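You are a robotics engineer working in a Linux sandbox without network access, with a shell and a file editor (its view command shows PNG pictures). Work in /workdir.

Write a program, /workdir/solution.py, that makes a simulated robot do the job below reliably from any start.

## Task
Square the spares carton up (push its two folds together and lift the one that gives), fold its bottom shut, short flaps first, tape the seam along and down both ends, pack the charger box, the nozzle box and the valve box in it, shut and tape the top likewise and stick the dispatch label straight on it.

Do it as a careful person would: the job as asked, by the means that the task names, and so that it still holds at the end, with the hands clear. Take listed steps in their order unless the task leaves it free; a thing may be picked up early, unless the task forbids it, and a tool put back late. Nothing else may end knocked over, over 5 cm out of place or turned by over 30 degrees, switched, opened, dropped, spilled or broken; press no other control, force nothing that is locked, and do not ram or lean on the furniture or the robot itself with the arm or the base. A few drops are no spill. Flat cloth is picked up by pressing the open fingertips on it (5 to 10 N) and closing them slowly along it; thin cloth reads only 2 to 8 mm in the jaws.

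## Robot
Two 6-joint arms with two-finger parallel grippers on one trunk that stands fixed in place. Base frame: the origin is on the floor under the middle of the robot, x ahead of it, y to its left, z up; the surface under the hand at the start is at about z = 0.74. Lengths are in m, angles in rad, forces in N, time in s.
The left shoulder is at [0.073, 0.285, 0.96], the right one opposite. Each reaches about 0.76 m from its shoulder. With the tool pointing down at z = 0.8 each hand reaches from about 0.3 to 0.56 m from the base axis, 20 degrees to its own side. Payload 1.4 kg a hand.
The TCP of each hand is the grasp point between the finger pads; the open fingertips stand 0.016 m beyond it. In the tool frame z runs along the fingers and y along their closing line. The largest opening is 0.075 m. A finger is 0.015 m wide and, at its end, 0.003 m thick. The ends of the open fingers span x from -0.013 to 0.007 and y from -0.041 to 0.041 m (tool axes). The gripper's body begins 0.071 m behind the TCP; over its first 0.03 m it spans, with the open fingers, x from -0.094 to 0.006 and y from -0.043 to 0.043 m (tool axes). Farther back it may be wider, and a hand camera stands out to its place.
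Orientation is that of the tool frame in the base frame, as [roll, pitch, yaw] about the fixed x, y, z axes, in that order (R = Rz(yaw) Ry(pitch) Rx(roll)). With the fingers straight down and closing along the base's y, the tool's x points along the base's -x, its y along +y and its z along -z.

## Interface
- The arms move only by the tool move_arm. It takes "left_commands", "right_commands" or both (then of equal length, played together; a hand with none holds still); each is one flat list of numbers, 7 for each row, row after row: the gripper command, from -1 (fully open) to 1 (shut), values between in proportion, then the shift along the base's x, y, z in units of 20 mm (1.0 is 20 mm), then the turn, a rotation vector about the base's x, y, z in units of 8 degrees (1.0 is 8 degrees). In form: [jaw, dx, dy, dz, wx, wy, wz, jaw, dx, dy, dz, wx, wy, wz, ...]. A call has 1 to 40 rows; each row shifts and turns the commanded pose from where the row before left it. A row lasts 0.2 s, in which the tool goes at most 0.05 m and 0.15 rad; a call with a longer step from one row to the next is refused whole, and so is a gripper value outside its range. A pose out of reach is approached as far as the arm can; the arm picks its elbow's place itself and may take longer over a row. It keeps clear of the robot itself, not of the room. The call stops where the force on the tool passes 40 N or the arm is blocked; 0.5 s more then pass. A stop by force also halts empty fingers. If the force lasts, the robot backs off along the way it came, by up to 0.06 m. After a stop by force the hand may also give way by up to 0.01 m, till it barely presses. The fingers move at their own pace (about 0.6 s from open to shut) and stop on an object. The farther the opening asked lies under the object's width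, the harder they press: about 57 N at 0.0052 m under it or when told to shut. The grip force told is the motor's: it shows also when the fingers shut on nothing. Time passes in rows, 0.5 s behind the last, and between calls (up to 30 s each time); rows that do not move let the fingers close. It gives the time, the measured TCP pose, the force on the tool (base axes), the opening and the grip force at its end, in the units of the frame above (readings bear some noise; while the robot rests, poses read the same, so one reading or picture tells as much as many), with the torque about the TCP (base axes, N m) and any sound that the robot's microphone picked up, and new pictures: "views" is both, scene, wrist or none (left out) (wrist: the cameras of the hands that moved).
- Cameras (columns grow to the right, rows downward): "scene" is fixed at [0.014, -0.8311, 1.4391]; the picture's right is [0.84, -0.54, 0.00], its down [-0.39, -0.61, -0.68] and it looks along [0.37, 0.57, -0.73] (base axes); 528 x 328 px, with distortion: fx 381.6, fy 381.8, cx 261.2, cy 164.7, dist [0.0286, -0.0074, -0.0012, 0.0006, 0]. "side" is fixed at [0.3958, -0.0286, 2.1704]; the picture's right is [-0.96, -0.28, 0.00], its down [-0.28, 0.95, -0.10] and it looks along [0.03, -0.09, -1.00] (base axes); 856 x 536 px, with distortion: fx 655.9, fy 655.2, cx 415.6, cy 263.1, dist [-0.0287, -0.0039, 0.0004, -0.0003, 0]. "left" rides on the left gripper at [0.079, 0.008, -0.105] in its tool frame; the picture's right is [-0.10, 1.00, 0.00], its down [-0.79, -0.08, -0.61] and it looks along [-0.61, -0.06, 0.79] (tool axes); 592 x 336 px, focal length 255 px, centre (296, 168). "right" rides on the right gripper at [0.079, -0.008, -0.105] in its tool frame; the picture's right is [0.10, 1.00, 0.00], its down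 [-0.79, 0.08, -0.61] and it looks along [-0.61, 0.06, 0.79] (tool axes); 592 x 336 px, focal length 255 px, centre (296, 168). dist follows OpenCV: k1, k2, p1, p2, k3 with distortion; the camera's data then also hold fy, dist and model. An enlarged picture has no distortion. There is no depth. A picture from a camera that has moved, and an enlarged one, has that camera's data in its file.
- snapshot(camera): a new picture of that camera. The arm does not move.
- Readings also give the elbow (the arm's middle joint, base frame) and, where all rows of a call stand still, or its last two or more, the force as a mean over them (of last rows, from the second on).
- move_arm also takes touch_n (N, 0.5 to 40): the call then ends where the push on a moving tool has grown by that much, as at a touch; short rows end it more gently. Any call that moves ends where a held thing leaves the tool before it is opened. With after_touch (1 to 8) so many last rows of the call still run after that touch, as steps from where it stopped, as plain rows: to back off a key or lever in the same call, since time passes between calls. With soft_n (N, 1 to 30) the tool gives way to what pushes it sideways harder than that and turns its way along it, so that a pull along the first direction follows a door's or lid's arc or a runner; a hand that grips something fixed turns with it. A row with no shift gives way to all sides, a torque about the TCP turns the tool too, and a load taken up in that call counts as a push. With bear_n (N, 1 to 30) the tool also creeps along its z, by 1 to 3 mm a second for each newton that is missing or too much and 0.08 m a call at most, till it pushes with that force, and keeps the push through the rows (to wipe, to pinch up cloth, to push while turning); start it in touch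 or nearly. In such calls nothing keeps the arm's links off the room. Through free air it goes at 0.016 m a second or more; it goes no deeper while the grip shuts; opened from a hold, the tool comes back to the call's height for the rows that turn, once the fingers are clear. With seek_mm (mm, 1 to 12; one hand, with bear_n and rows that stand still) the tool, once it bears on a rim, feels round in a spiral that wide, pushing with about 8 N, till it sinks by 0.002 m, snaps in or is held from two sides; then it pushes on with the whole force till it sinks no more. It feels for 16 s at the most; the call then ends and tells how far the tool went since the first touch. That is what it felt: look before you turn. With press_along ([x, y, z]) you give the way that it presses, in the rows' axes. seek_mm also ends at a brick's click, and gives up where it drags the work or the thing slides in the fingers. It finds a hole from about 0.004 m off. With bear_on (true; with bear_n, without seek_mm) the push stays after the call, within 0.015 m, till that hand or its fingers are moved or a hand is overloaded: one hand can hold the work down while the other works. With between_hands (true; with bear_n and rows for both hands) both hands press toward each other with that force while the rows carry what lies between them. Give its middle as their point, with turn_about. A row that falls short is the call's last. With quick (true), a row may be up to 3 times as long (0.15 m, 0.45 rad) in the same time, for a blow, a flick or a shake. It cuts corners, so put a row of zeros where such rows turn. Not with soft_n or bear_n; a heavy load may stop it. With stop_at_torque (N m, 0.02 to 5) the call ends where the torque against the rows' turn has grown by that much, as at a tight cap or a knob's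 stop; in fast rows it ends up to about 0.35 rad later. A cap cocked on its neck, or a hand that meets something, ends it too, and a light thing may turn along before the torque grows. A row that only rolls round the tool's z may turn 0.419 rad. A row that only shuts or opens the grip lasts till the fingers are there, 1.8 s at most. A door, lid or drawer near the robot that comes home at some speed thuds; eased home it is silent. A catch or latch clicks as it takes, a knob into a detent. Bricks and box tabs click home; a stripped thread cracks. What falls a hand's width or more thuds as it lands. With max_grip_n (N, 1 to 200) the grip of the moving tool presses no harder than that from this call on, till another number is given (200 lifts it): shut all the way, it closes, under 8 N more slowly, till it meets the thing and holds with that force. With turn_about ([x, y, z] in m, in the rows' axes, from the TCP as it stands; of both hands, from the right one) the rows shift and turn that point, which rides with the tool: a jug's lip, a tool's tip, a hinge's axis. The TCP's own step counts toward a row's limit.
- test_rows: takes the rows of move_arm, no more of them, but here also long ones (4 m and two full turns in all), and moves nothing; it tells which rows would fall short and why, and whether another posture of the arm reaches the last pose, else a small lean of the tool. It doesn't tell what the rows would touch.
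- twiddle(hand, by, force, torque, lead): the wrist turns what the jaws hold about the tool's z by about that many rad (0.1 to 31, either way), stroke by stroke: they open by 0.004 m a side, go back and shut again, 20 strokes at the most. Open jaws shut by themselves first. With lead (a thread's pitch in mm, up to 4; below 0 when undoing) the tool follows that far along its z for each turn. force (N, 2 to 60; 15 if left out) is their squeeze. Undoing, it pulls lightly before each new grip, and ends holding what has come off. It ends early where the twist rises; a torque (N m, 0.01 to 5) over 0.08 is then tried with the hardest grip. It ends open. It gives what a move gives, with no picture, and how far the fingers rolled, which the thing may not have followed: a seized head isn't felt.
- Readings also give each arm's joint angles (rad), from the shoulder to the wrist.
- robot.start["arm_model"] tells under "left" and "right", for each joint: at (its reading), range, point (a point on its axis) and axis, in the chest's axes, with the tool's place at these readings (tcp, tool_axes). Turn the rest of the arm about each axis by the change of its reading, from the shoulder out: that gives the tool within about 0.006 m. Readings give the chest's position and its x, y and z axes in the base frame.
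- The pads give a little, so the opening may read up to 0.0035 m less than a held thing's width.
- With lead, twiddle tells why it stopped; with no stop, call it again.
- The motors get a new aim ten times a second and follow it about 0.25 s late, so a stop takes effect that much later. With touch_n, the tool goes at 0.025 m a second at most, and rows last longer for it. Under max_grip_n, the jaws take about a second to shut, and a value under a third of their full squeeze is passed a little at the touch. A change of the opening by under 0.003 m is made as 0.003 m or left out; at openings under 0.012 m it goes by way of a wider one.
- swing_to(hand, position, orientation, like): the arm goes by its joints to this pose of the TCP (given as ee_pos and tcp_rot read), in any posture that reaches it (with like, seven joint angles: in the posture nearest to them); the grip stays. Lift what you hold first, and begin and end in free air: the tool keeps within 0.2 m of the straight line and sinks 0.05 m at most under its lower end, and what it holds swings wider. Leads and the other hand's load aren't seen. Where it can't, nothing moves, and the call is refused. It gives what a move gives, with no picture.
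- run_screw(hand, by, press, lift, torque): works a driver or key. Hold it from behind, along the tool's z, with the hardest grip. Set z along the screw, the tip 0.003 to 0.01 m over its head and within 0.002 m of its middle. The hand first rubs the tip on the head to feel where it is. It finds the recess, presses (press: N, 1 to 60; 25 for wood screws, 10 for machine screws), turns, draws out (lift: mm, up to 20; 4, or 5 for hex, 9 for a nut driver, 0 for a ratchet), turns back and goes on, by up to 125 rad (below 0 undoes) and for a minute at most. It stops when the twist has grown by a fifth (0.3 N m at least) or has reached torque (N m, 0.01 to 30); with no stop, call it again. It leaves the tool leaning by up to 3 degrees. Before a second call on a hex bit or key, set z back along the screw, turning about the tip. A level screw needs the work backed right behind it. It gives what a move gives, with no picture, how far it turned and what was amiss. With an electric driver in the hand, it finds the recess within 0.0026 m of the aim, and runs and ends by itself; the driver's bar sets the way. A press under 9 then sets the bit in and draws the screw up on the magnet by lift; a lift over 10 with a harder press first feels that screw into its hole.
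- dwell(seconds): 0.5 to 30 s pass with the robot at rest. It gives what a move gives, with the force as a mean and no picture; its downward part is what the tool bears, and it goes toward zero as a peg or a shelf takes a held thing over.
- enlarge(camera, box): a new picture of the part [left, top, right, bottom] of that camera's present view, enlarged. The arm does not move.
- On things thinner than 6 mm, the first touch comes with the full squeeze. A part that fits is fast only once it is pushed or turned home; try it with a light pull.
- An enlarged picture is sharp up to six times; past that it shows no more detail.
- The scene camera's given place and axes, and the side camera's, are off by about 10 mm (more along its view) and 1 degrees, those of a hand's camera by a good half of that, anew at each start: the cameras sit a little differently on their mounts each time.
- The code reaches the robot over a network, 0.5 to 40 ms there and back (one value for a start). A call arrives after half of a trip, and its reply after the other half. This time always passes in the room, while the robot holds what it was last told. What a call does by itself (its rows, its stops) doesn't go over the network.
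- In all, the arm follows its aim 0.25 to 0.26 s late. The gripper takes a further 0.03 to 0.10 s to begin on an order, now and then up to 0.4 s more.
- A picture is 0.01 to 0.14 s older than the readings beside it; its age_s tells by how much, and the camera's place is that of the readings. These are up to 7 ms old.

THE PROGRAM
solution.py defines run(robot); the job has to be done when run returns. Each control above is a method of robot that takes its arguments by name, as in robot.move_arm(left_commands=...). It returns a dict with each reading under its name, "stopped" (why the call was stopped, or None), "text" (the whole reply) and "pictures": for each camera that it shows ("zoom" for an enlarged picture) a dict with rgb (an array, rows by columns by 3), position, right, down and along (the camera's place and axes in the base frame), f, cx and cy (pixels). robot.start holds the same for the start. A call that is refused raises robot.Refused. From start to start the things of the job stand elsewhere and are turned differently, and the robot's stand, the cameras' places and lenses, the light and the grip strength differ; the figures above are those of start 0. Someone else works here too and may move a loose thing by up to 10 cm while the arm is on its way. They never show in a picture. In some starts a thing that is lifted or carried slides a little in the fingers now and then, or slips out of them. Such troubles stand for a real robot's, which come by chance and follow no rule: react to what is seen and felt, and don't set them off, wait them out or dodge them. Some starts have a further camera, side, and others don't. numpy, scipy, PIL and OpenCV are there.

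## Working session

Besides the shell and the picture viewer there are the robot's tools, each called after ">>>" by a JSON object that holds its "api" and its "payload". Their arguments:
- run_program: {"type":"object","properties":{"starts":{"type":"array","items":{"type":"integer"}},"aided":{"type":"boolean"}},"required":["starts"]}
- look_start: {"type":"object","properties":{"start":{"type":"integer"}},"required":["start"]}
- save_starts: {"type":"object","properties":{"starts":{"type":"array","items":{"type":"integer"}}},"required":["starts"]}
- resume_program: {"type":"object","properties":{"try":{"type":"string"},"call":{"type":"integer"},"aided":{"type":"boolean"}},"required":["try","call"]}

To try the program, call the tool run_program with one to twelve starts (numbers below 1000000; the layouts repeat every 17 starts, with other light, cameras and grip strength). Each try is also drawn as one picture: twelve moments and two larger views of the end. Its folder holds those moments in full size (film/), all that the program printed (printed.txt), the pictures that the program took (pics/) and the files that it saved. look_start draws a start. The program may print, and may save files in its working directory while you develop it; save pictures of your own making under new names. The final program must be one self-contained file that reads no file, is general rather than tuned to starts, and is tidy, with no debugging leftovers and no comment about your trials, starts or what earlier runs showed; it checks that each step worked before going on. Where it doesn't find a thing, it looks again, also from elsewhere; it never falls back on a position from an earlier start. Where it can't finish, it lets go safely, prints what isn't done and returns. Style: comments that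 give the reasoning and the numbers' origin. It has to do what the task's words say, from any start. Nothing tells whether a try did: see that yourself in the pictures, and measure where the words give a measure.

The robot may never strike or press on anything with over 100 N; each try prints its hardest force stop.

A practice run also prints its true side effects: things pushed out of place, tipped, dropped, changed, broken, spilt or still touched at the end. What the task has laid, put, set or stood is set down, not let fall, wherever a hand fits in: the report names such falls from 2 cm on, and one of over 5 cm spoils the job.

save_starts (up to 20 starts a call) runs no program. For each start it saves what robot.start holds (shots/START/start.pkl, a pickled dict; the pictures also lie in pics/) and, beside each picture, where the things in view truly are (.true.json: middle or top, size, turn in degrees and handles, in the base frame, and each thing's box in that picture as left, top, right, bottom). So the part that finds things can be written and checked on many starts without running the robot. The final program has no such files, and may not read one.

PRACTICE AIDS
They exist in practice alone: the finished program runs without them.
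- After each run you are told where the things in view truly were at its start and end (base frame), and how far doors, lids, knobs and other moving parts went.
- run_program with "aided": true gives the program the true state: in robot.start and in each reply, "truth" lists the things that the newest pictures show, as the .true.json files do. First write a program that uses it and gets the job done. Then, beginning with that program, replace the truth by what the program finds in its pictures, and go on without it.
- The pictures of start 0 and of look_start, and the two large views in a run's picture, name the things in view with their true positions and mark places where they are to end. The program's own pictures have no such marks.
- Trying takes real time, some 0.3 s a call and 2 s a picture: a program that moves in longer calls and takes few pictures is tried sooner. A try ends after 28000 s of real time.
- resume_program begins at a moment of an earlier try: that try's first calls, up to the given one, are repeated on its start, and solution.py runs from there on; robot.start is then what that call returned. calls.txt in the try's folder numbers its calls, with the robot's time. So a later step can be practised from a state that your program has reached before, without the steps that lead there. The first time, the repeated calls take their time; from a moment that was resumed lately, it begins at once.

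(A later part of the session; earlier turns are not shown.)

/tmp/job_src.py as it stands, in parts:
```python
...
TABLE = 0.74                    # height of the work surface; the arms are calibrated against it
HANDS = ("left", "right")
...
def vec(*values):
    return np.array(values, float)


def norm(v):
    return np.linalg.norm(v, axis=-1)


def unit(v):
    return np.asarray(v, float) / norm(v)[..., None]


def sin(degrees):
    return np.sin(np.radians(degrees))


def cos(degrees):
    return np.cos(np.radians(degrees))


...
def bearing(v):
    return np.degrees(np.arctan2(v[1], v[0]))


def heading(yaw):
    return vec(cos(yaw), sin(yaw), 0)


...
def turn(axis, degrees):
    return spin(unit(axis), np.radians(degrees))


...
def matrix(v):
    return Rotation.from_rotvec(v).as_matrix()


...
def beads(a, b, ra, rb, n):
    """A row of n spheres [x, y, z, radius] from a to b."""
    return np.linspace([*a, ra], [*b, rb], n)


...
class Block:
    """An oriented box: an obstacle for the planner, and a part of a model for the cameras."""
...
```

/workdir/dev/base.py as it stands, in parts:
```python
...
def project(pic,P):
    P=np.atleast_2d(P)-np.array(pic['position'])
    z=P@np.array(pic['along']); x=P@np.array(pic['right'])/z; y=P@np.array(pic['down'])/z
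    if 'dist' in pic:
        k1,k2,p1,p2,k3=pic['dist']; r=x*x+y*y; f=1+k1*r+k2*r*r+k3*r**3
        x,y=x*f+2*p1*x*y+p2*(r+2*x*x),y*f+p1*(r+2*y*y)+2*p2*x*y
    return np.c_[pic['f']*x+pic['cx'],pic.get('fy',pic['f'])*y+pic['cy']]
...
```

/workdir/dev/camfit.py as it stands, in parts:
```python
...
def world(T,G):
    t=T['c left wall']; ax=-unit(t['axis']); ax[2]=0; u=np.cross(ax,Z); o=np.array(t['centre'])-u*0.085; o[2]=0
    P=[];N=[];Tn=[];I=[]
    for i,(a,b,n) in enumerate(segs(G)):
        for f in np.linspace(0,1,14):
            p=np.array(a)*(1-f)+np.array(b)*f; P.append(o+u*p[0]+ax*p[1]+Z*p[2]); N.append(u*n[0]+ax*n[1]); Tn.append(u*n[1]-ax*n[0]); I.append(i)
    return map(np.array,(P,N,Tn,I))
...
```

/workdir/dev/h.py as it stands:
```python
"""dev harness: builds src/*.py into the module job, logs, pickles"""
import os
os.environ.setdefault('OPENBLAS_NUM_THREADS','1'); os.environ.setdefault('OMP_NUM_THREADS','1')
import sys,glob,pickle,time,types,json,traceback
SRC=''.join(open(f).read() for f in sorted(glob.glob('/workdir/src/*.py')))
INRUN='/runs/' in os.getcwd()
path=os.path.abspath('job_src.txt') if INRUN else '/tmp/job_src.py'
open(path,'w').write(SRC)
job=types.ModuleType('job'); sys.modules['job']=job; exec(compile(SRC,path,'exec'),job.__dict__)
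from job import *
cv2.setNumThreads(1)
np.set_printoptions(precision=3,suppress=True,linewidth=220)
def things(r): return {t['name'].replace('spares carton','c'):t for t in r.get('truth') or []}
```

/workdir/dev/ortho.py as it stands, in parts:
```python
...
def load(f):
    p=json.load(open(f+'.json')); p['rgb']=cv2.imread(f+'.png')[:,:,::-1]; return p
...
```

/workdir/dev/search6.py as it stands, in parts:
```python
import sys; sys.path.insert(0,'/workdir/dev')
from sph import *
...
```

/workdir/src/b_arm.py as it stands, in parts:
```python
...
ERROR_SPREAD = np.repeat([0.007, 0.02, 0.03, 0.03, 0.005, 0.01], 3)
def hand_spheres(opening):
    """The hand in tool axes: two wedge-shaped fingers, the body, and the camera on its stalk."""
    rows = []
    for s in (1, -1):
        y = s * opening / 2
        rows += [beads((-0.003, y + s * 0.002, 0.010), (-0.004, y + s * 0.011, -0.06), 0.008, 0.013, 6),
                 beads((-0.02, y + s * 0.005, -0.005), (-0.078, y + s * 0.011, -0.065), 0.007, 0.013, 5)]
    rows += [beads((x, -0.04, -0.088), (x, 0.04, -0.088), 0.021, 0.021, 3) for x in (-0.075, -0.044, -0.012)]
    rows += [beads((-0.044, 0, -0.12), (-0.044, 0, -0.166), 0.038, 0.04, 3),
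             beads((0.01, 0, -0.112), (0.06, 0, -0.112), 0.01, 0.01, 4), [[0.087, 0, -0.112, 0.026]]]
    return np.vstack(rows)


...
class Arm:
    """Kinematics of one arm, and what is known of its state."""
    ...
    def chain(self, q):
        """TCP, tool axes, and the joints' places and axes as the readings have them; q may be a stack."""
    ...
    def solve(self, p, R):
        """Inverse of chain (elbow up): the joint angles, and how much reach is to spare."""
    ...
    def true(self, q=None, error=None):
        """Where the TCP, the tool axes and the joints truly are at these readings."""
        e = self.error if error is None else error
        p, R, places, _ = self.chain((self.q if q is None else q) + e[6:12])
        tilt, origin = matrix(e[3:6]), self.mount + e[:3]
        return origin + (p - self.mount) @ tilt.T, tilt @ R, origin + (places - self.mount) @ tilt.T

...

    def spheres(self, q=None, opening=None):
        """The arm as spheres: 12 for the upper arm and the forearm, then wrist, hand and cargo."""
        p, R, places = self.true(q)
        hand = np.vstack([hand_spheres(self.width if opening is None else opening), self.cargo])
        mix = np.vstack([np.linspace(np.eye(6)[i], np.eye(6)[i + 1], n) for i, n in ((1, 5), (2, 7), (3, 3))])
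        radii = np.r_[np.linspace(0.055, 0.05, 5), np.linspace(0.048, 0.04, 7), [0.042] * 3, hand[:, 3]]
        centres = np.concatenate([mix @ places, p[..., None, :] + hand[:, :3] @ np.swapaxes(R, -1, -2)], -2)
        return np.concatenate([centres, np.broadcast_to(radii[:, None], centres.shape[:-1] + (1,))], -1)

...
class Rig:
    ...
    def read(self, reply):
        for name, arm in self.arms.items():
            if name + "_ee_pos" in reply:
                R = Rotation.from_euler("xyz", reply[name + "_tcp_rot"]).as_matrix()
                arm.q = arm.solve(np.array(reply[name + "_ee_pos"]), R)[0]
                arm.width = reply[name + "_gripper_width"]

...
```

View /workdir/pics/a.png

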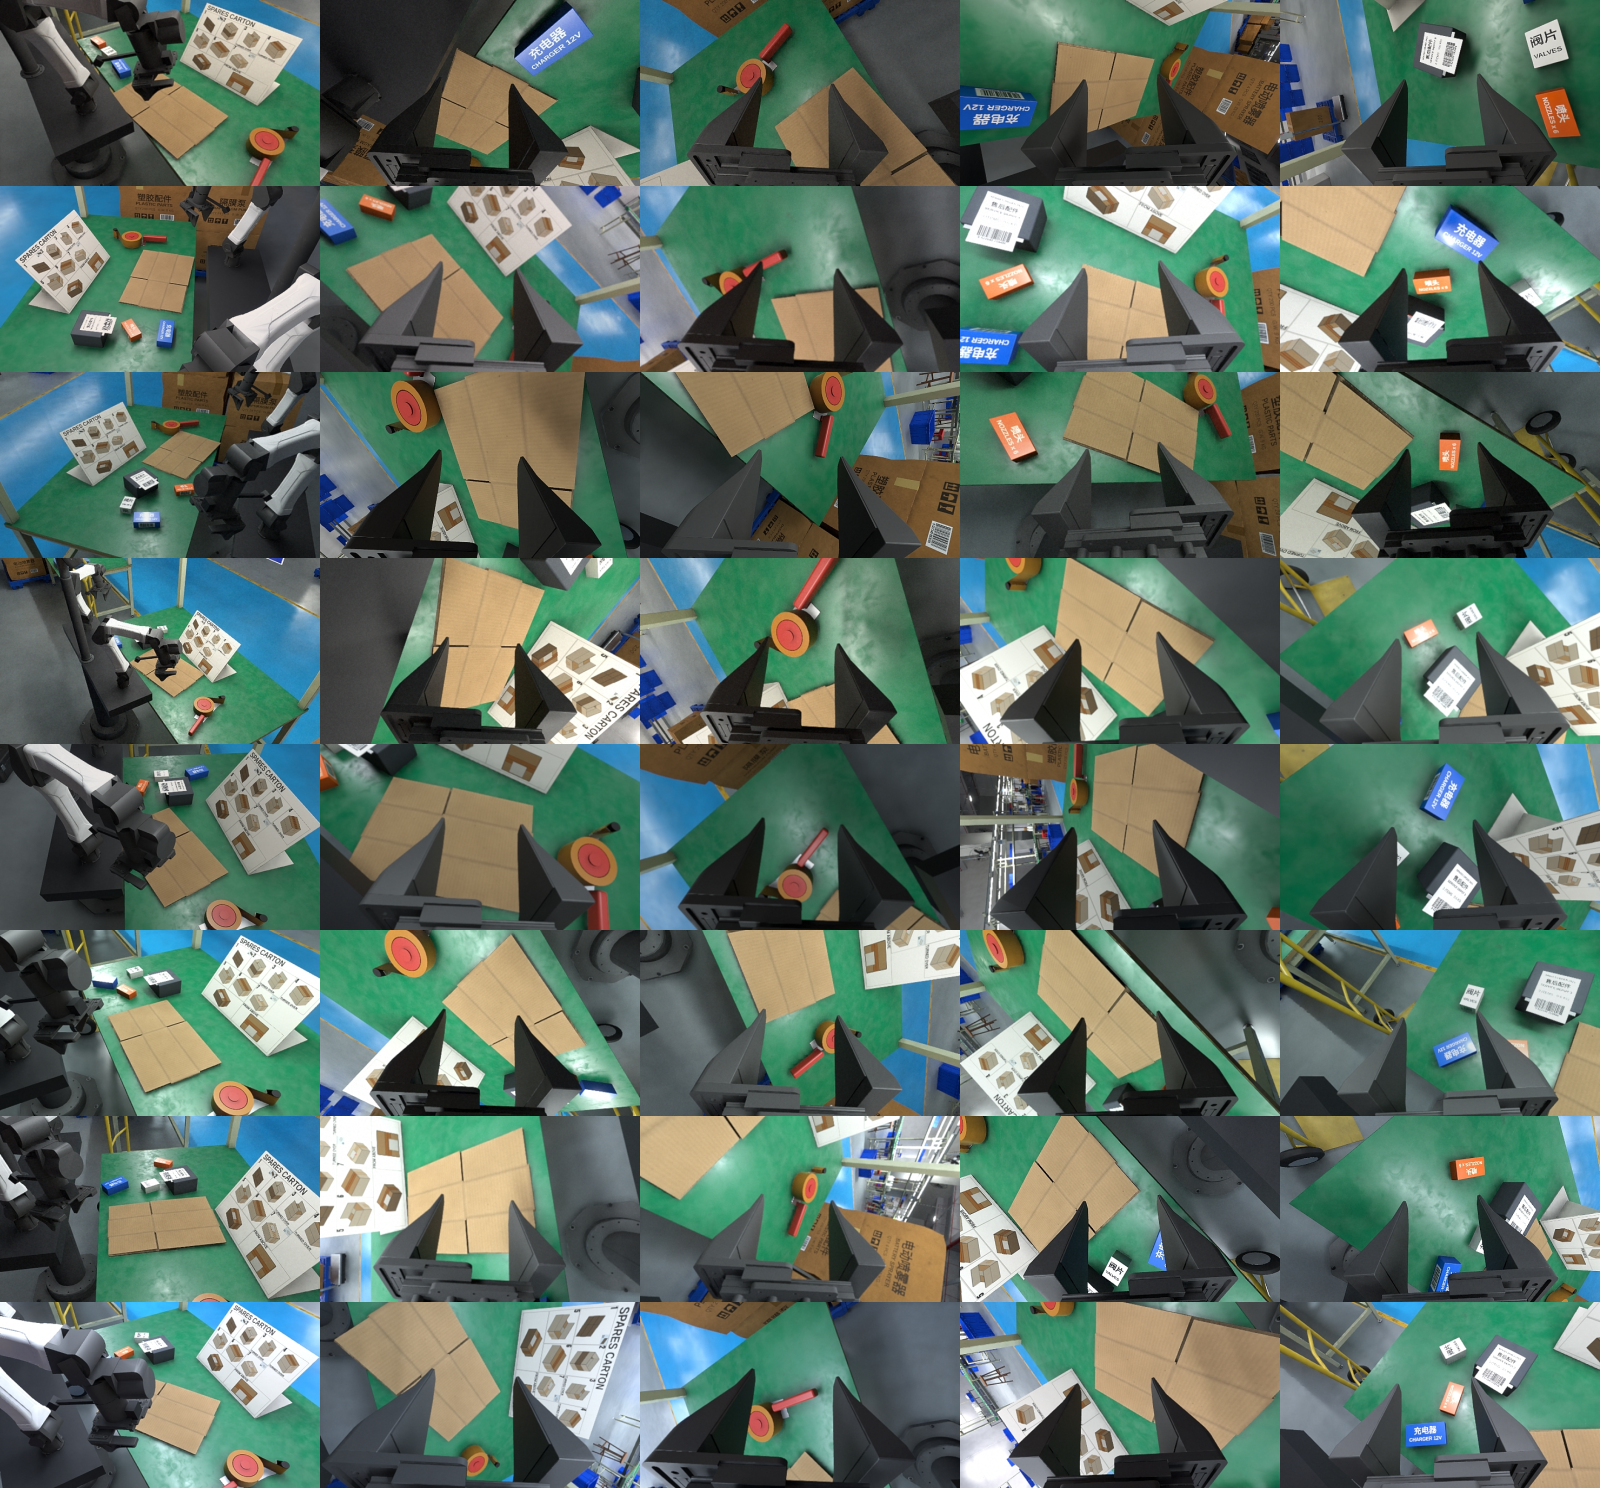

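```bash
cd /workdir; cat > dev/col.py <<'E'
import sys; sys.path.insert(0,'/workdir/dev')
from h import *
import matplotlib; 
E
python3 - <<'E'
import sys; sys.path.insert(0,'/workdir/dev')
from h import *
im=np.zeros((900,1500,3),np.uint8)+40
def P(a,b,o): return (int(o+350+a*220),int(450-b*220))
for s in (0,1,3,5,7,8,9,10,12,13,14,16):
    T,d=pickle.load(open(f'runs/039_start{s}/data.pkl','rb')); o=[]
    t=T['c left wall']; ax=-unit(vec(*t['axis'][:2],0)); u=np.cross(ax,Z); c=np.array(t['centre'])+u*.12
    g=np.array([c+u*i+ax*j for i in np.linspace(-.16,.16,12) for j in np.linspace(-.1,.1,8)])
    for cam in('scene','side','left','right'):
        ab=[]
        for x in d:
            if x['cam']!=cam or x['tag'] not in('cal','zoom'): continue
            p=x['pic']; e=g-p['position']; z=e@p['along']; uv=np.c_[p['cx']+p['f']*(e@p['right'])/z,p['cy']+p['f']*(e@p['down'])/z].astype(int); H,W=p['rgb'].shape[:2]
            k=(uv[:,0]>0)&(uv[:,0]<W)&(uv[:,1]>0)&(uv[:,1]<H); L=np.log(cv2.blur(p['rgb'],(3,3))[uv[k,1],uv[k,0]]+8.)
            v=np.c_[L[:,0]-L[:,1],L[:,2]-L[:,1],np.exp(L[:,1])]; v=v[v[:,0]-v[:,1]>.25]
            if len(v)>10: ab.append(np.median(v,0))
        if ab: ab=np.array(ab); o.append('%s %.2f %.2f G%3.0f sd %.2f %.2f %2.0f'%(cam[:2],*ab.mean(0),*ab.std(0)))
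    print(s,' | '.join(o))
    for x in d:
        if x['tag']=='survey':
            rgb=cv2.blur(x['pic']['rgb'],(3,3))[:220:4,::4].reshape(-1,3); L=np.log(rgb+8.); k=rgb.max(1)>50
            for cc,l in zip(rgb[k],L[k]):
                q=P(l[0]-l[1],l[2]-l[1],0 if x['cam']=='left' else 750)
                if 0<=q[0]<1500 and 0<=q[1]<900: im[q[1],q[0]]=cc[::-1]
for o in(0,750):
    for v in np.arange(-1.5,1.6,.5):
        cv2.putText(im,'%.1f'%v,P(v,-1.95,o),0,.4,(255,255,255)); cv2.putText(im,'%.1f'%v,P(-1.55,v,o),0,.4,(255,255,255)); im[::6,P(v,0,o)[0]]=120; im[P(0,v,o)[1],::6]=120
cv2.imwrite('pics/a.png',im)
E
```

```text
0 sc 0.21 -0.35 G146 sd 0.00 0.00  0 | si 0.21 -0.34 G147 sd 0.00 0.00  0 | le 0.19 -0.33 G139 sd 0.00 0.00  5 | ri 0.20 -0.33 G133 sd 0.01 0.00 11
1 sc 0.20 -0.29 G151 sd 0.00 0.00  0 | si 0.19 -0.28 G147 sd 0.00 0.00  0 | le 0.16 -0.26 G183 sd 0.00 0.00 10 | ri 0.20 -0.28 G162 sd 0.00 0.00 10
3 sc 0.15 -0.31 G131 sd 0.00 0.00  0 | si 0.19 -0.33 G136 sd 0.00 0.00  0 | le 0.14 -0.33 G142 sd 0.00 0.00  8 | ri 0.16 -0.31 G144 sd 0.00 0.00  6
5 sc 0.22 -0.35 G161 sd 0.00 0.00  0 | si 0.20 -0.32 G146 sd 0.00 0.00  0 | le 0.15 -0.29 G151 sd 0.00 0.00  6 | ri 0.20 -0.33 G162 sd 0.00 0.00  6
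7 sc 0.17 -0.32 G171 sd 0.00 0.00  0 | si 0.16 -0.32 G176 sd 0.00 0.00  0 | le 0.15 -0.30 G168 sd 0.00 0.01  9 | ri 0.19 -0.33 G170 sd 0.00 0.00 10
8 sc 0.18 -0.31 G125 sd 0.00 0.00  0 | si 0.13 -0.28 G132 sd 0.00 0.00  0 | le 0.15 -0.28 G145 sd 0.00 0.00  9 | ri 0.15 -0.28 G129 sd 0.00 0.00  8
9 sc 0.12 -0.30 G177 sd 0.00 0.00  0 | si 0.14 -0.30 G161 sd 0.00 0.00  0 | le 0.12 -0.29 G172 sd 0.00 0.00 12 | ri 0.14 -0.28 G193 sd 0.00 0.00  8
10 sc 0.20 -0.34 G164 sd 0.00 0.00  0 | si 0.21 -0.35 G168 sd 0.00 0.00  0 | le 0.18 -0.32 G166 sd 0.00 0.00  6 | ri 0.20 -0.34 G148 sd 0.00 0.00  6
12 sc 0.15 -0.29 G154 sd 0.00 0.00  0 | si 0.17 -0.29 G155 sd 0.00 0.00  0 | le 0.14 -0.26 G162 sd 0.00 0.00  6 | ri 0.13 -0.27 G195 sd 0.00 0.00 11
13 sc 0.25 -0.36 G154 sd 0.00 0.00  0 | si 0.22 -0.35 G138 sd 0.00 0.00  0 | le 0.21 -0.35 G134 sd 0.00 0.00  5 | ri 0.21 -0.35 G152 sd 0.00 0.00  8
14 sc 0.14 -0.22 G181 sd 0.00 0.00  0 | le 0.16 -0.24 G170 sd 0.00 0.00  6 | ri 0.12 -0.22 G170 sd 0.00 0.00  9
16 sc 0.16 -0.26 G149 sd 0.00 0.00  0 | si 0.14 -0.29 G150 sd 0.00 0.00  0 | le 0.18 -0.31 G147 sd 0.00 0.00  8 | ri 0.18 -0.33 G134 sd 0.00 0.00  7
```

View /workdir/pics/a.png

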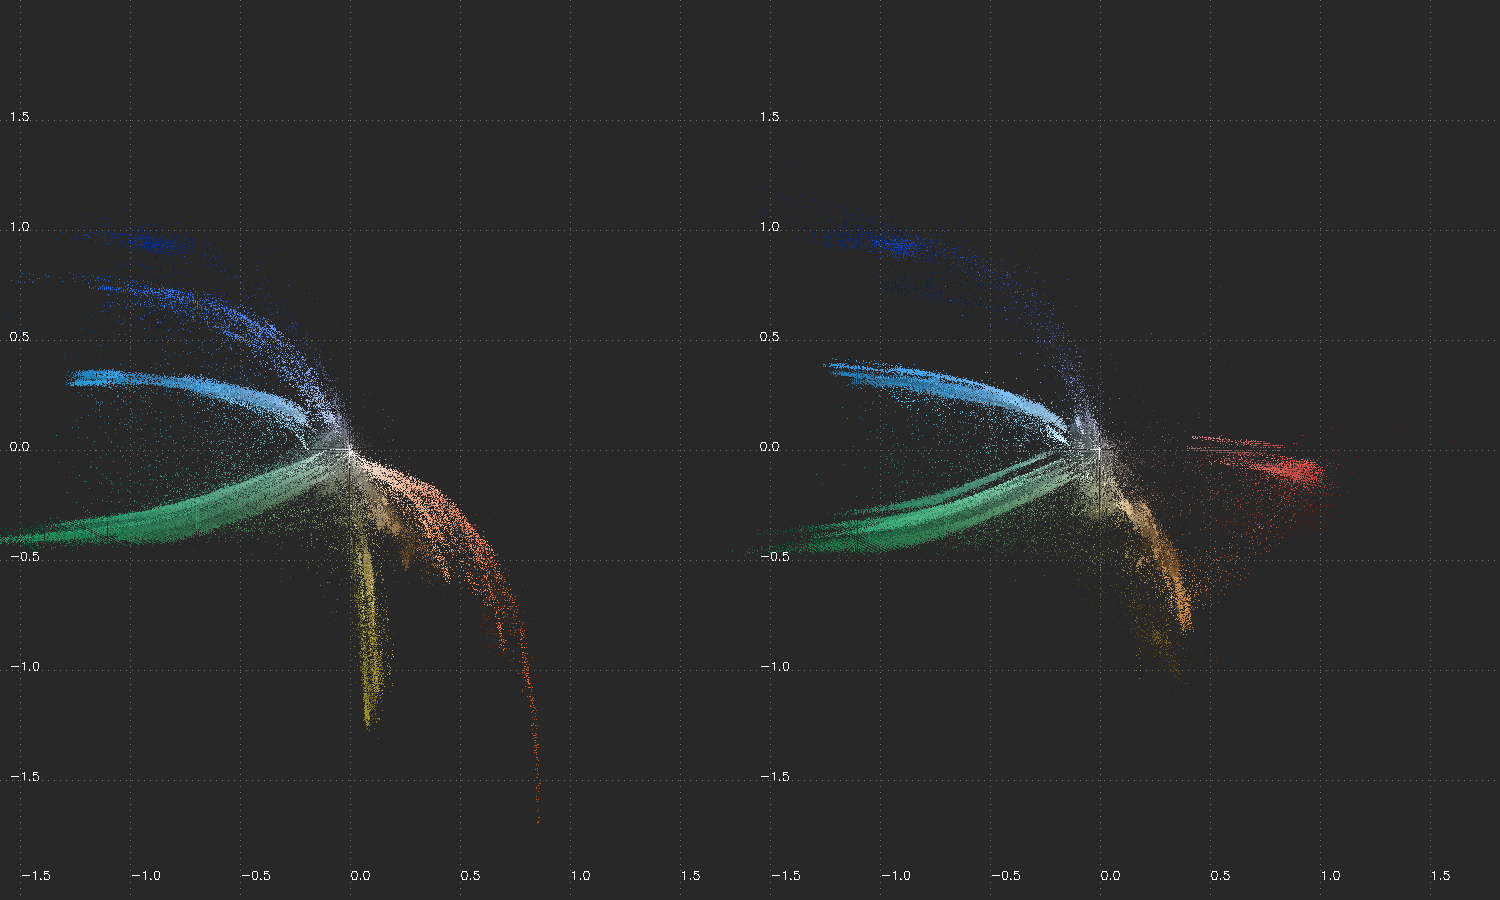

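```bash
cd /workdir; rm dev/col.py; python3 - <<'E'
import re
s=open('src/b_arm.py').read()
s=s.replace("""                 beads((-0.02, y + s * 0.005, -0.005), (-0.078, y + s * 0.011, -0.065), 0.007, 0.013, 5)]""","""                 beads((-0.02, y + s * 0.005, -0.005), (-0.078, y + s * 0.011, -0.065), 0.007, 0.013, 5),
                 beads((-0.025, y + s * 0.008, -0.035), (-0.04, y + s * 0.011, -0.06), 0.012, 0.016, 2)]""")
s=s.replace('''    def spheres(self, q=None, opening=None):
        """The arm as spheres: 12 for the upper arm and the forearm, then wrist, hand and cargo."""
        p, R, places = self.true(q)
        hand = np.vstack([hand_spheres(self.width if opening is None else opening), self.cargo])''','''    def spheres(self, q=None, opening=None, laden=True):
        """The arm as spheres: 15 from the shoulder to the wrist, then the hand and what it holds."""
        p, R, places = self.true(q)
        hand = np.vstack([hand_spheres(self.width if opening is None else opening), self.cargo[:None if laden else 0]])''')
open('src/b_arm.py','w').write(s)
E
cat > src/c_vision.py <<'E'

# ---------------------------------------------------------------------------------------------
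# Seeing: models made of convex parts are laid over the pictures, and fitted by their outlines
# ---------------------------------------------------------------------------------------------

FIXED_SPREAD = np.repeat([0.012, 0.018], 3)     # a fixed camera is off by about 10 mm and 1 degree
# Hue (degrees), saturation and brightness of each paint. Glare pales a colour but keeps its hue.
PAINTS = {"card": ((23, 52), (0.17, 2), 0.10), "table": ((95, 182), (0.10, 2), 0.05),
          "blue": ((209, 245), (0.24, 2), 0.20), "orange": ((6, 27), (0.30, 2), 0.20),
          "red": ((-25, 12), (0.28, 2), 0.15), "roll": ((22, 46), (0.36, 2), 0.12),
          "white": ((-999, 999), (-1, 0.19), 0.50)}


def ramp(value, at, width):
    return np.clip((value - at) / width + 0.5, 0, 1)


def sample(image, uv, outside=0.0):
    return map_coordinates(image, [uv[..., 1], uv[..., 0]], order=1, cval=outside)


class View:
    """One picture (without distortion), and the posture that the robot had in it."""

    def __init__(self, camera, picture, arms, errors):
        self.camera, self.arms, self.errors = camera, arms, errors
        self.rgb = np.asarray(picture["rgb"], np.uint8)
        self.size = np.array(self.rgb.shape[1::-1])
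        self.f, self.middle = picture["f"], vec(picture["cx"], picture["cy"])
        self.postures = {name: (arm.q, arm.width) for name, arm in arms.items()}
        self.place = np.array(picture["position"], float)
        self.axes = Rotation.from_matrix(np.column_stack([picture[k] for k in ("right", "down", "along")])).as_matrix()
        if camera in arms:      # a hand's camera is kept in tool axes
            p, R = arms[camera].chain(arms[camera].q)[:2]
            self.place, self.axes = (self.place - p) @ R, R.T @ self.axes
        self.maps = {}

    def pose(self, error=None):
        e = self.errors[self.camera] if error is None else error
        place, axes = self.place + e[-6:-3], matrix(e[-3:]) @ self.axes
        if self.camera in self.arms:
            p, R, _ = self.arms[self.camera].true(self.postures[self.camera][0], e)
            return p + R @ place, R @ axes
        return place, axes

    def project(self, points, pose=None):
        place, axes = pose or self.pose()
        local = (points - place) @ axes
        return self.middle + self.f * local[..., :2] / np.maximum(local[..., 2:], 1e-3)

    def paint(self, name):
        """How much each pixel looks like this paint, 0 to 1; "thing" is all that is not table."""
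        if name == "thing":
            return 1 - self.paint("table")
        if name not in self.maps:
            hue, saturation, value = cv2.split(cv2.cvtColor(cv2.GaussianBlur(self.rgb / np.float32(255), (0, 0), 0.7), cv2.COLOR_RGB2HSV))
            hue = (hue + 60) % 360 - 60
            (h0, h1), (s0, s1), v0 = PAINTS[name]
            self.maps[name] = (ramp(hue, h0, 6) * ramp(hue, h1, -6) * ramp(saturation, s0, 0.08)
                               * ramp(saturation, s1, -0.08) * ramp(value, v0, 0.08))
        return self.maps[name]

    def sees(self, points, border=4):
        """Which points lie in the picture with no part of the robot in front of them."""
        place, axes = pose = self.pose()
        if "robot" not in self.maps:
            u, v = np.meshgrid(*[np.arange(2, n + 4, 4) for n in self.size])
            rays = unit(np.dstack([(np.dstack([u, v]) - self.middle) / self.f, np.ones(u.shape)]) @ axes.T)
            spheres = np.vstack([self.arms[name].spheres(q, width, False) for name, (q, width) in self.postures.items()]
                                + [beads((-0.04, 0, 0.75), (-0.04, 0, 1.5), 0.05, 0.05, 14)])
            depth = np.full(u.shape, 9.0)
            for centre, radius in zip(spheres[:, :3] - place, spheres[:, 3] + 0.002):
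                if norm(centre) > radius + 0.03:    # nearer than that is the camera's own stalk
                    depth[rays @ centre > np.sqrt(centre @ centre - radius ** 2)] = norm(centre) - radius
            self.maps["robot"] = depth
        uv = self.project(points, pose)
        cell = (np.clip(uv, 0, self.size - 1) // 4).astype(int)
        return ((uv > border) & (uv < self.size - 1 - border)).all(-1) & (self.maps["robot"][cell[..., 1], cell[..., 0]] > norm(points - place))

    def outline(self, parts):
        """Points along the visible outlines of parts [(corners, paint)], about 7 pixels apart.
        Each is a mix of two corners (a row of weights), with its outward direction in the picture and its paint."""
        place, _ = pose = self.pose()
        corners = np.vstack([c for c, _ in parts])
        cones, weights, normals, paints, first = [], [], [], [], 0
        for points, paint in parts:
            # The faces of the hull of a part and the camera that meet at the camera graze the part's outline.
            hull = ConvexHull(np.vstack([points, place]), qhull_options="QJ")
            grazing = (hull.simplices == len(points)).any(1)
            cones.append((hull.equations[grazing, :3], paint))
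            for (i, j, _), normal in zip(np.sort(hull.simplices[grazing]), cones[-1][0]):
                count = min(int(self.f * norm(unit(points[i] - place) - unit(points[j] - place)) / 7 + 0.5), 30)
                mix = np.zeros((count, len(corners)))
                mix[:, first + i] = (np.arange(count) + 0.5) / max(count, 1)
                mix[:, first + j] = 1 - mix[:, first + i]
                weights += [mix]
                normals += [normal] * count
                paints += [paint] * count
            first += len(points)
        weights, normals, paints = np.vstack(weights), np.reshape(normals, (-1, 3)), np.array(paints, str)
        points = weights @ corners
        keep = self.sees(points)
        for pixels in (1.5, 4):     # no other part of the same paint may lie just outside
            rays = unit(points - place) + normals * pixels / self.f
            for planes, paint in cones:
                keep &= ~((rays @ planes.T < 0).all(1) & (paints == paint))
        outward = (normals[keep] @ pose[1])[:, :2]
        return weights[keep], unit(outward), paints[keep]

    def edges(self, uv, outward, paints, reach):
        """Seek the end of the paint within reach pixels of each point; gives how far out it lies, and whether it was found."""
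        span = int(reach.max(initial=0)) + 4
        steps = np.arange(-span, span + 1)
        line = uv[:, None] + steps[:, None] * outward[:, None]
        amount = np.zeros(line.shape[:2])
        for paint in set(paints):
            amount[paints == paint] = sample(self.paint(paint), line[paints == paint], np.nan)
        total = np.cumsum(np.pad(amount, ((0, 0), (1, 0))), 1) if not np.isnan(amount).any() else None
        inside = (amount[:, :-6] + amount[:, 1:-5] + amount[:, 2:-4]) / 3
        outside = (amount[:, 4:-2] + amount[:, 5:-1] + amount[:, 6:]) / 3
        drop, far = np.nan_to_num(inside - outside), np.abs(steps[3:-3]) / reach[:, None]
        best = np.argmax(np.where(far <= 1, drop - 0.3 * far, -9), 1)
        found, offset = drop[np.arange(len(uv)), best] > 0.5, steps[3:-3][best].astype(float)
        # Finer than a pixel: the colour's share of the inside colour, summed across the edge.
        for _ in range(2):
            line = uv[:, None] + (offset[:, None] + np.arange(-2.5, 2.6, 0.5))[..., None] * outward[:, None]
            colour = np.stack([sample(self.rgb[..., k].astype(np.float32), line) for k in range(3)], -1)
            colour = colour - colour[:, -2:].mean(1, keepdims=True)
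            step = colour[:, :2].mean(1, keepdims=True)
            share = np.clip((colour * step).sum(-1) / ((step ** 2).sum(-1) + 1), 0, 1)
            offset += np.clip(share[:, 2:-2].sum(1) * 0.5 - 1.75, -1, 1)
        return offset, found


class Fit(dict):
    """Fitted values by name. support is the share of the visible outline that lies on an edge, count the
    number of points that do, and doubt the spread that is left of each value."""
    support, count, doubt = 0.0, 0, None


def fit(views, model, guess, spread, reaches=(0.02, 0.012, 0.006, 0.004, 0.003)):
    """Fit the values named in spread so that the outlines of model(values) lie on edges in all views.
    A camera's name among them stands for that camera's errors. Each round seeks edges within its reach (m)."""
    sizes = [np.size(s) for s in spread.values()]
    names, scale = np.repeat(list(spread), sizes), np.hstack(list(spread.values()))

    def unpack(x):
        changes = np.split(x * scale, np.cumsum(sizes)[:-1])
        return Fit(guess, **{k: guess[k] + d.reshape(np.shape(guess[k])) for k, d in zip(spread, changes)})

    def corners(values):
        return np.vstack([c for c, _ in model(values)])

    cameras = {view.camera for view in views}
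    x, information = np.zeros(len(scale)), np.eye(len(scale))
    for reach in reaches:
        values = unpack(x)
        parts, now = model(values), corners(values)
        nudged = [unpack(x + 0.01 * e) for e in np.eye(len(x))]
        moved = [None if name in cameras else corners(v) for name, v in zip(names, nudged)]
        rows, misses, ranges, seen = [np.zeros((0, len(x)))], [[]], [[]], 0
        for view in views:
            if view.camera in spread:
                view.errors[view.camera][:] = values[view.camera]
            pose = view.pose()
            weights, outward, paints = view.outline(parts)
            uv = view.project(weights @ now, pose)
            pixels = np.clip(reach * view.f / norm(weights @ now - pose[0]), 2.5, 50)
            offset, found = view.edges(uv, outward, paints, pixels)
            weights, outward, uv, seen = weights[found], outward[found], uv[found], seen + len(found)
            row = np.zeros((len(uv), len(x)))
            for i, name in enumerate(names):
                if name == view.camera:
                    row[:, i] = ((view.project(weights @ now, view.pose(nudged[i][name])) - uv) * outward).sum(1) / 0.01
                elif name not in cameras:
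                    row[:, i] = ((view.project(weights @ moved[i], pose) - uv) * outward).sum(1) / 0.01
            rows.append(row), misses.append(offset[found]), ranges.append(pixels[found])
        J, miss, slack = np.vstack(rows), np.hstack(misses), np.hstack(ranges) / 4
        step = np.zeros(len(x))
        for widen in (4, 2, 1, 1):
            # Points far off count less. Neighbours share their errors, so one counts as 3 pixels unsure.
            weight = 1 / (9 + slack ** 2) / (1 + ((miss - J @ step) / (slack * widen)) ** 2)
            information = J.T @ (J * weight[:, None]) + np.eye(len(x))
            step = np.linalg.solve(information, J.T @ (miss * weight) - x)
        x = x + step
    result = unpack(x)
    result.count = int((np.abs(miss - J @ step) < np.maximum(2 * slack, 1.5)).sum())
    result.support = result.count / max(seen, 1)
    result.doubt = dict(zip(names, np.sqrt(np.diag(np.linalg.inv(information))) * scale))
    for camera in cameras & set(spread):
        views[0].errors[camera][:] = result[camera]
    return result


CELL = 0.004
PLAN = np.stack(np.meshgrid(np.arange(0.05, 0.95, CELL), np.arange(-0.95, 0.6, CELL), indexing="ij"), -1)


def plan_view(views, paint, height):
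    """A map of the table from above: how much of the paint the views show on a level plane, and how many see each cell."""
    points = np.dstack([PLAN, np.full(PLAN.shape[:2], height)])
    total, count = np.zeros((2,) + PLAN.shape[:2])
    for view in views:
        # Grazing views smear tall things far across the plane.
        seen = view.sees(points) & (unit(points - view.pose()[0])[..., 2] < -0.4)
        total[seen] += sample(view.paint(paint), view.project(points[seen]))
        count += seen
    return total / np.maximum(count, 1), count


def rectangles(views, paint, height, size, rim=0.012, allowed=True, wanted=3):
    """The best places [(score, x, y, yaw)] for a level rectangle of this paint, with none of it on a rim round it."""
    amount, count = plan_view(views, paint, height)
    evidence = np.float32((2 * amount - 1) * (count > 0))
    reach = int((norm(size) / 2 + 1.5 * rim) / CELL)
    offsets = np.stack(np.meshgrid(*[np.arange(-reach, reach + 1) * CELL] * 2, indexing="ij"), -1)
    yaws, scores = np.arange(-180, 0, 6), []
    for yaw in yaws:
        beyond = (np.abs(offsets @ turn(Z, yaw)[:2, :2]) - np.divide(size, 2)).max(-1)
        inner, outer = beyond < 0, (beyond >= 0) & (beyond < rim)
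        scores.append(cv2.filter2D(evidence, -1, np.float32(0.6 * inner / inner.sum() - 0.4 * outer / outer.sum()), borderType=cv2.BORDER_CONSTANT))
    best, which = np.where(allowed, np.max(scores, 0), -1), np.argmax(scores, 0)
    found = []
    for _ in range(wanted):
        cell = np.unravel_index(best.argmax(), best.shape)
        found.append((best[cell], *PLAN[cell], yaws[which[cell]]))
        best[norm(PLAN - PLAN[cell]) < min(size)] = -1
    return found

E
sed -i '/total = np.cumsum(np.pad/d' src/c_vision.py
cat > src/d_things.py <<'E'

# ---------------------------------------------------------------------------------------------
# The things of the job, with their sizes as measured
# ---------------------------------------------------------------------------------------------

LENGTH, WIDTH, BOARD, FLAP = 0.24, 0.17, 0.0035, 0.087      # inside length and width of the carton
SHORT_WALL, LONG_WALL = 0.093, 0.101                        # the long flaps hinge one board higher
FLAPS = ("left", "right", "near", "far")                    # two short flaps, then two long ones


class Carton:
    """The carton from its values: x, y, yaw, shear (the angle at its left fold) and the upper flaps' angles.

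    u runs along its length to the robot's right, w across it away from the robot. It may be "lying" on a
    long wall with the bottom flaps toward the robot, or stand on "flaps", or on its "base" when that is shut.
    Own axes: u, across, and along the tube toward the upper flaps. Flaps stand at 0 and are shut at 90."""

    def __init__(self, values):
        self.values = values
        self.yaw, self.shear, self.rests = values["yaw"], values["shear"], values["rests"]
        self.u = heading(self.yaw)
        self.w = np.cross(Z, self.u)
        if self.rests == "lying":
            self.axes, height = np.column_stack([self.u, Z, -self.w]), BOARD + WIDTH / 2 * sin(self.shear)
        else:
            self.axes, height = np.column_stack([self.u, self.w, Z]), LONG_WALL / 2 + (FLAP if self.rests == "flaps" else BOARD / 2)
        self.centre = vec(values["x"], values["y"], TABLE + height)
        self.top = self.centre + Z * (LONG_WALL + BOARD) / 2        # the middle of the shut top

    def wall(self, name):
        """A wall's middle, its direction along, its inward normal, its length and its height."""
        u, v, n = self.axes.T
        slant = u * cos(self.shear) + v * sin(self.shear)
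        sign = -1 if name in ("left", "near") else 1
        if name in FLAPS[:2]:
            inward = -sign * np.cross(slant, n)
            return self.centre + sign * u * LENGTH / 2 - inward * BOARD / 2, slant, inward, WIDTH, SHORT_WALL
        return self.centre + sign * (slant * WIDTH / 2 + v * BOARD / 2), u, -sign * v, LENGTH, LONG_WALL

    def flap(self, name, angle=None, end=1):
        """A flap's hinge, its direction from the hinge to its edge, and the normal along which it is folded."""
        middle, _, inward, _, height = self.wall(name)
        n, a = self.axes[:, 2] * end, self.values[name] if angle is None else angle
        return middle + n * height / 2, n * cos(a) + inward * sin(a), inward * cos(a) - n * sin(a)

    def blocks(self):
        blocks = []
        for name in FLAPS:
            middle, along, inward, length, height = self.wall(name)
            blocks.append(Block(middle, np.column_stack([along, self.axes[:, 2], inward]), (length, height, BOARD)))
            for end, angle in ((1, None), (-1, 90 if self.rests == "base" else 0)):
                hinge, out, normal = self.flap(name, angle, end)
                blocks.append(Block(hinge + out * FLAP / 2, np.column_stack([along, out, normal]), (length - 0.004, FLAP, BOARD)))
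        return blocks


def carton_model(values):
    return [(block.corners(), "card") for block in Carton(values).blocks()]


def flat_carton(x, y, yaw):
    return dict(dict.fromkeys(FLAPS, 0.0), x=x, y=y, yaw=yaw, shear=2.2, rests="lying")

E
cat > dev/off.py <<'E'
"""offline helpers on the saved views of run 039"""
from h import *
STARTS=(0,1,3,5,7,8,9,10,12,13,14,16)
def load(s):
    T,d=pickle.load(open(f'/workdir/runs/039_start{s}/data.pkl','rb'))
    arms={n:Arm(n) for n in HANDS}; err={n:a.error for n,a in arms.items()}; err.update(scene=np.zeros(6),side=np.zeros(6)); V=[]
    for x in d:
        T.update(x['T'])
        if x['tag']=='plain': continue
        for n in HANDS: arms[n].q=x['q'][n]
        v=View(x['cam'],x['pic'],arms,err); v.tag=x['tag']; V.append(v)
    t=T['c left wall']; ax=-unit(vec(*t['axis'][:2],0)); u=np.cross(ax,Z); c=np.array(t['centre'])+u*.12
    return T,V,arms,err,(c[0],c[1],bearing(u))
def draw(v,parts,scale=1):
    im=cv2.resize(v.rgb[:,:,::-1],None,fx=scale,fy=scale,interpolation=cv2.INTER_CUBIC)
    if parts:
        w,o,p=v.outline(parts); uv=v.project(w@np.vstack([c for c,_ in parts])); off,f=v.edges(uv,o,p,np.full(len(uv),3.))
        for a,b,c in zip(uv,off,f): cv2.circle(im,tuple(np.round(((a+.5)*scale-.5)*4).astype(int)),4,(255,0,255) if not c else (0,255,255) if abs(b)<1.5 else (0,0,255),-1,cv2.LINE_AA,2)
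    return im
def sheet(ims,cols=3,w=528,name='/workdir/pics/a.png'):
    ims=[cv2.resize(i,(w,int(w*.6)),interpolation=cv2.INTER_AREA) for i in ims]
    while len(ims)%cols: ims.append(ims[0]*0)
    cv2.imwrite(name,np.vstack([np.hstack(ims[i:i+cols]) for i in range(0,len(ims),cols)]))
E
cat > dev/t1.py <<'E'
from off import *
for s in STARTS:
    T,V,arms,err,tr=load(s); t0=time.time()
    F=[v for v in V if v.tag=='full' and v.camera=='scene']
    r=rectangles(F,'card',TABLE+.008,(.41,.272),rim=.03)
    sc,x,y,yaw=r[0]; yaw+=180*round((tr[2]-yaw)/180)
    t1=time.time()
    W=[v for v in V if v.tag in('zoom','cal')]; cams={v.camera for v in W}
    f=fit(W,carton_model,dict(flat_carton(x,y,yaw),**{c:err[c].copy() for c in cams}),dict(x=.03,y=.03,yaw=6,shear=.3,**{c:ERROR_SPREAD if c in HANDS else FIXED_SPREAD for c in cams}),(.05,.04,.025,.012,.006,.004,.003))
    print(s,'%.2f %.2f'%(r[0][0],r[1][0]),np.round((vec(x,y,yaw)-tr)*[1e3,1e3,1]),'fit',np.round((vec(f['x'],f['y'],f['yaw'])-tr)*[1e3,1e3,1],1),'sh %.1f sup %.2f n %d t %.1f %.1f'%(f['shear'],f.support,f.count,t1-t0,time.time()-t1))
    pickle.dump((dict(f),err),open(f'/tmp/cal{s}.pkl','wb'))
    if s==7: sheet([draw(v,carton_model(f)) for v in W[:2]+W[2::4]])
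E
cd dev; python3 t1.py
```

```text
Traceback (most recent call last):
  File "/workdir/dev/t1.py", line 9, in <module>
    f=fit(W,carton_model,dict(flat_carton(x,y,yaw),**{c:err[c].copy() for c in cams}),dict(x=.03,y=.03,yaw=6,shear=.3,**{c:ERROR_SPREAD if c in HANDS else FIXED_SPREAD for c in cams}),(.05,.04,.025,.012,.006,.004,.003))
  File "/tmp/job_src.py", line 594, in fit
    parts, now = model(values), corners(values)
                 ~~~~~^^^^^^^^
  File "/tmp/job_src.py", line 723, in carton_model
    return [(block.corners(), "card") for block in Carton(values).blocks()]
                                                   ~~~~~~~~~~~~~~~~~~~~~^^
  File "/tmp/job_src.py", line 717, in blocks
    hinge, out, normal = self.flap(name, angle, end)
                         ~~~~~~~~~^^^^^^^^^^^^^^^^^^
  File "/tmp/job_src.py", line 709, in flap
    return middle + n * height / 2, n * cos(a) + inward * sin(a), inward * cos(a) - n * sin(a)
                                    ~~^~~~~~~~
ValueError: operands could not be broadcast together with shapes (3,) (18,) 
```

View /workdir/pics/a.png

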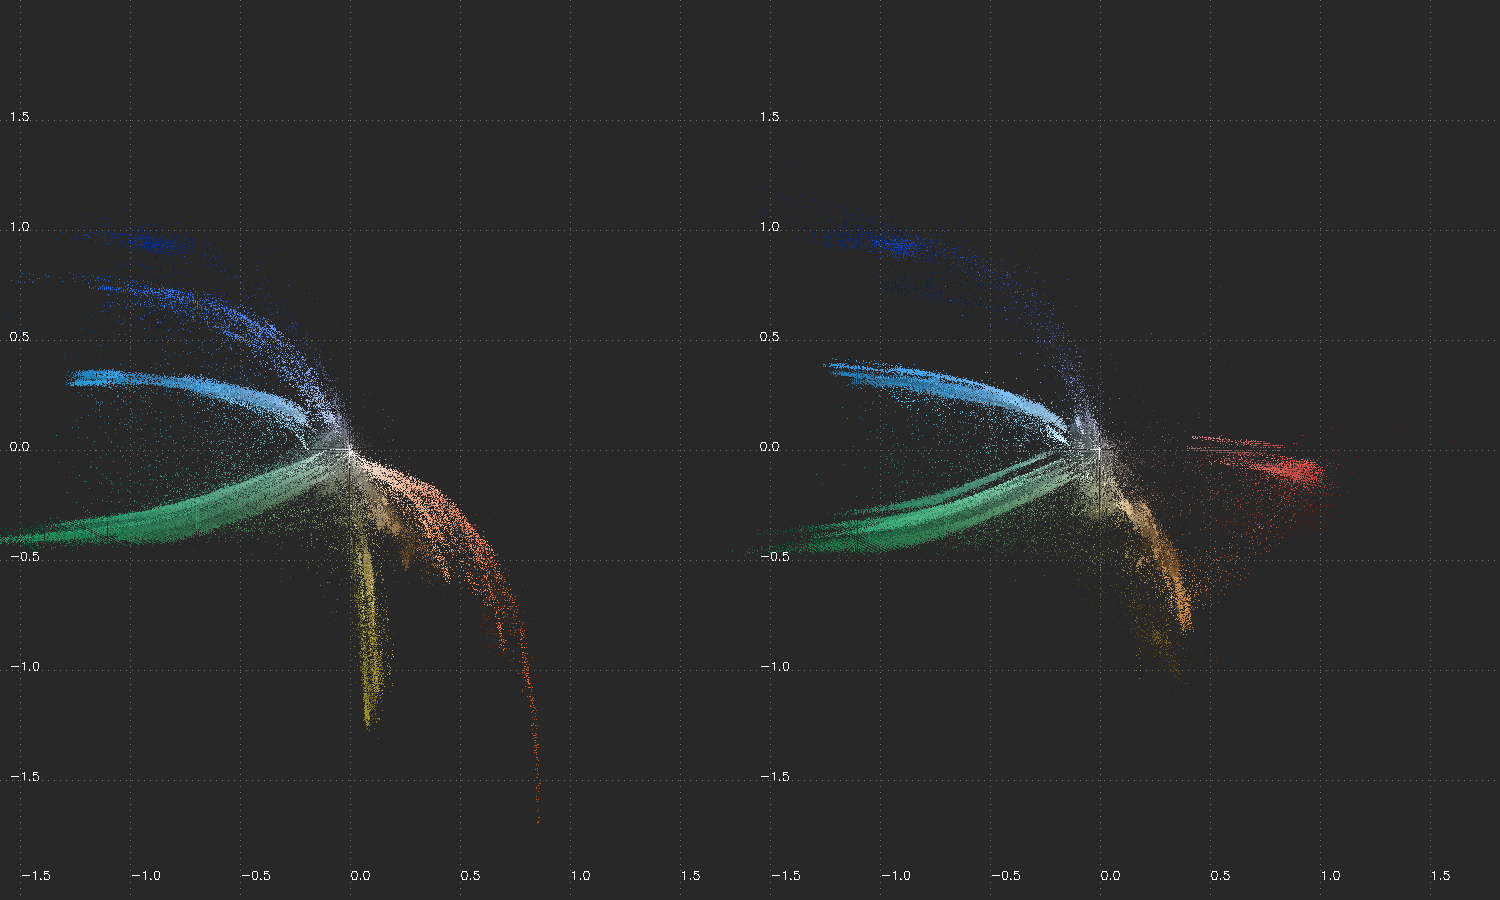

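```bash
cd /workdir; sed -i 's/^FLAPS = ("left", "right", "near", "far")   /FLAPS = ("left end", "right end", "near", "far")/; s/if name in ("left", "near") else 1/if name in FLAPS[::2] else 1/' src/d_things.py; cd dev; python3 t1.py
```

```text
0 0.72 0.21 [ 6. -2.  2.] fit [12.5  3.5  0.1] sh 2.1 sup 0.70 n 2360 t 0.2 1.6
1 0.88 0.43 [32. 24.  0.] fit [-1.  -4.1 -0. ] sh 2.1 sup 0.73 n 2379 t 0.2 1.6
3 0.84 0.50 [-9. -4. -2.] fit [ 1.3 -1.5 -0.1] sh 2.0 sup 0.67 n 2111 t 0.2 1.6
5 0.91 0.20 [-10.  -3.   2.] fit [-2.3  7.   0.7] sh 1.9 sup 0.72 n 2537 t 0.2 1.6
7 0.53 0.17 [-3. 12. -2.] fit [12.   4.8  0.5] sh 2.1 sup 0.67 n 2292 t 0.2 1.6
8 0.53 0.12 [ 5.  5. -2.] fit [-1.7  3.7  0.9] sh 1.9 sup 0.70 n 2255 t 0.2 1.6
9 0.93 0.16 [15. 18.  0.] fit [6.8 7.9 0.5] sh 1.9 sup 0.69 n 2364 t 0.2 1.7
10 0.95 0.26 [-31.  10.   0.] fit [-9.2  1.6  0.7] sh 2.1 sup 0.56 n 1882 t 0.2 1.6
12 0.92 0.13 [  5. -10.   1.] fit [-5.4  2.4  0.2] sh 2.0 sup 0.74 n 2560 t 0.2 1.6
13 0.72 0.31 [12. 12. -0.] fit [-7.1  1.2 -0.4] sh 2.1 sup 0.67 n 2346 t 0.2 1.5
14 0.57 0.14 [-15. -16.   2.] fit [-0.8 -3.6 -0.5] sh 1.9 sup 0.69 n 2362 t 0.2 1.6
16 0.57 0.19 [38. 47. -6.] fit [-0.9  6.5  1. ] sh 2.0 sup 0.65 n 2273 t 0.2 1.6
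```

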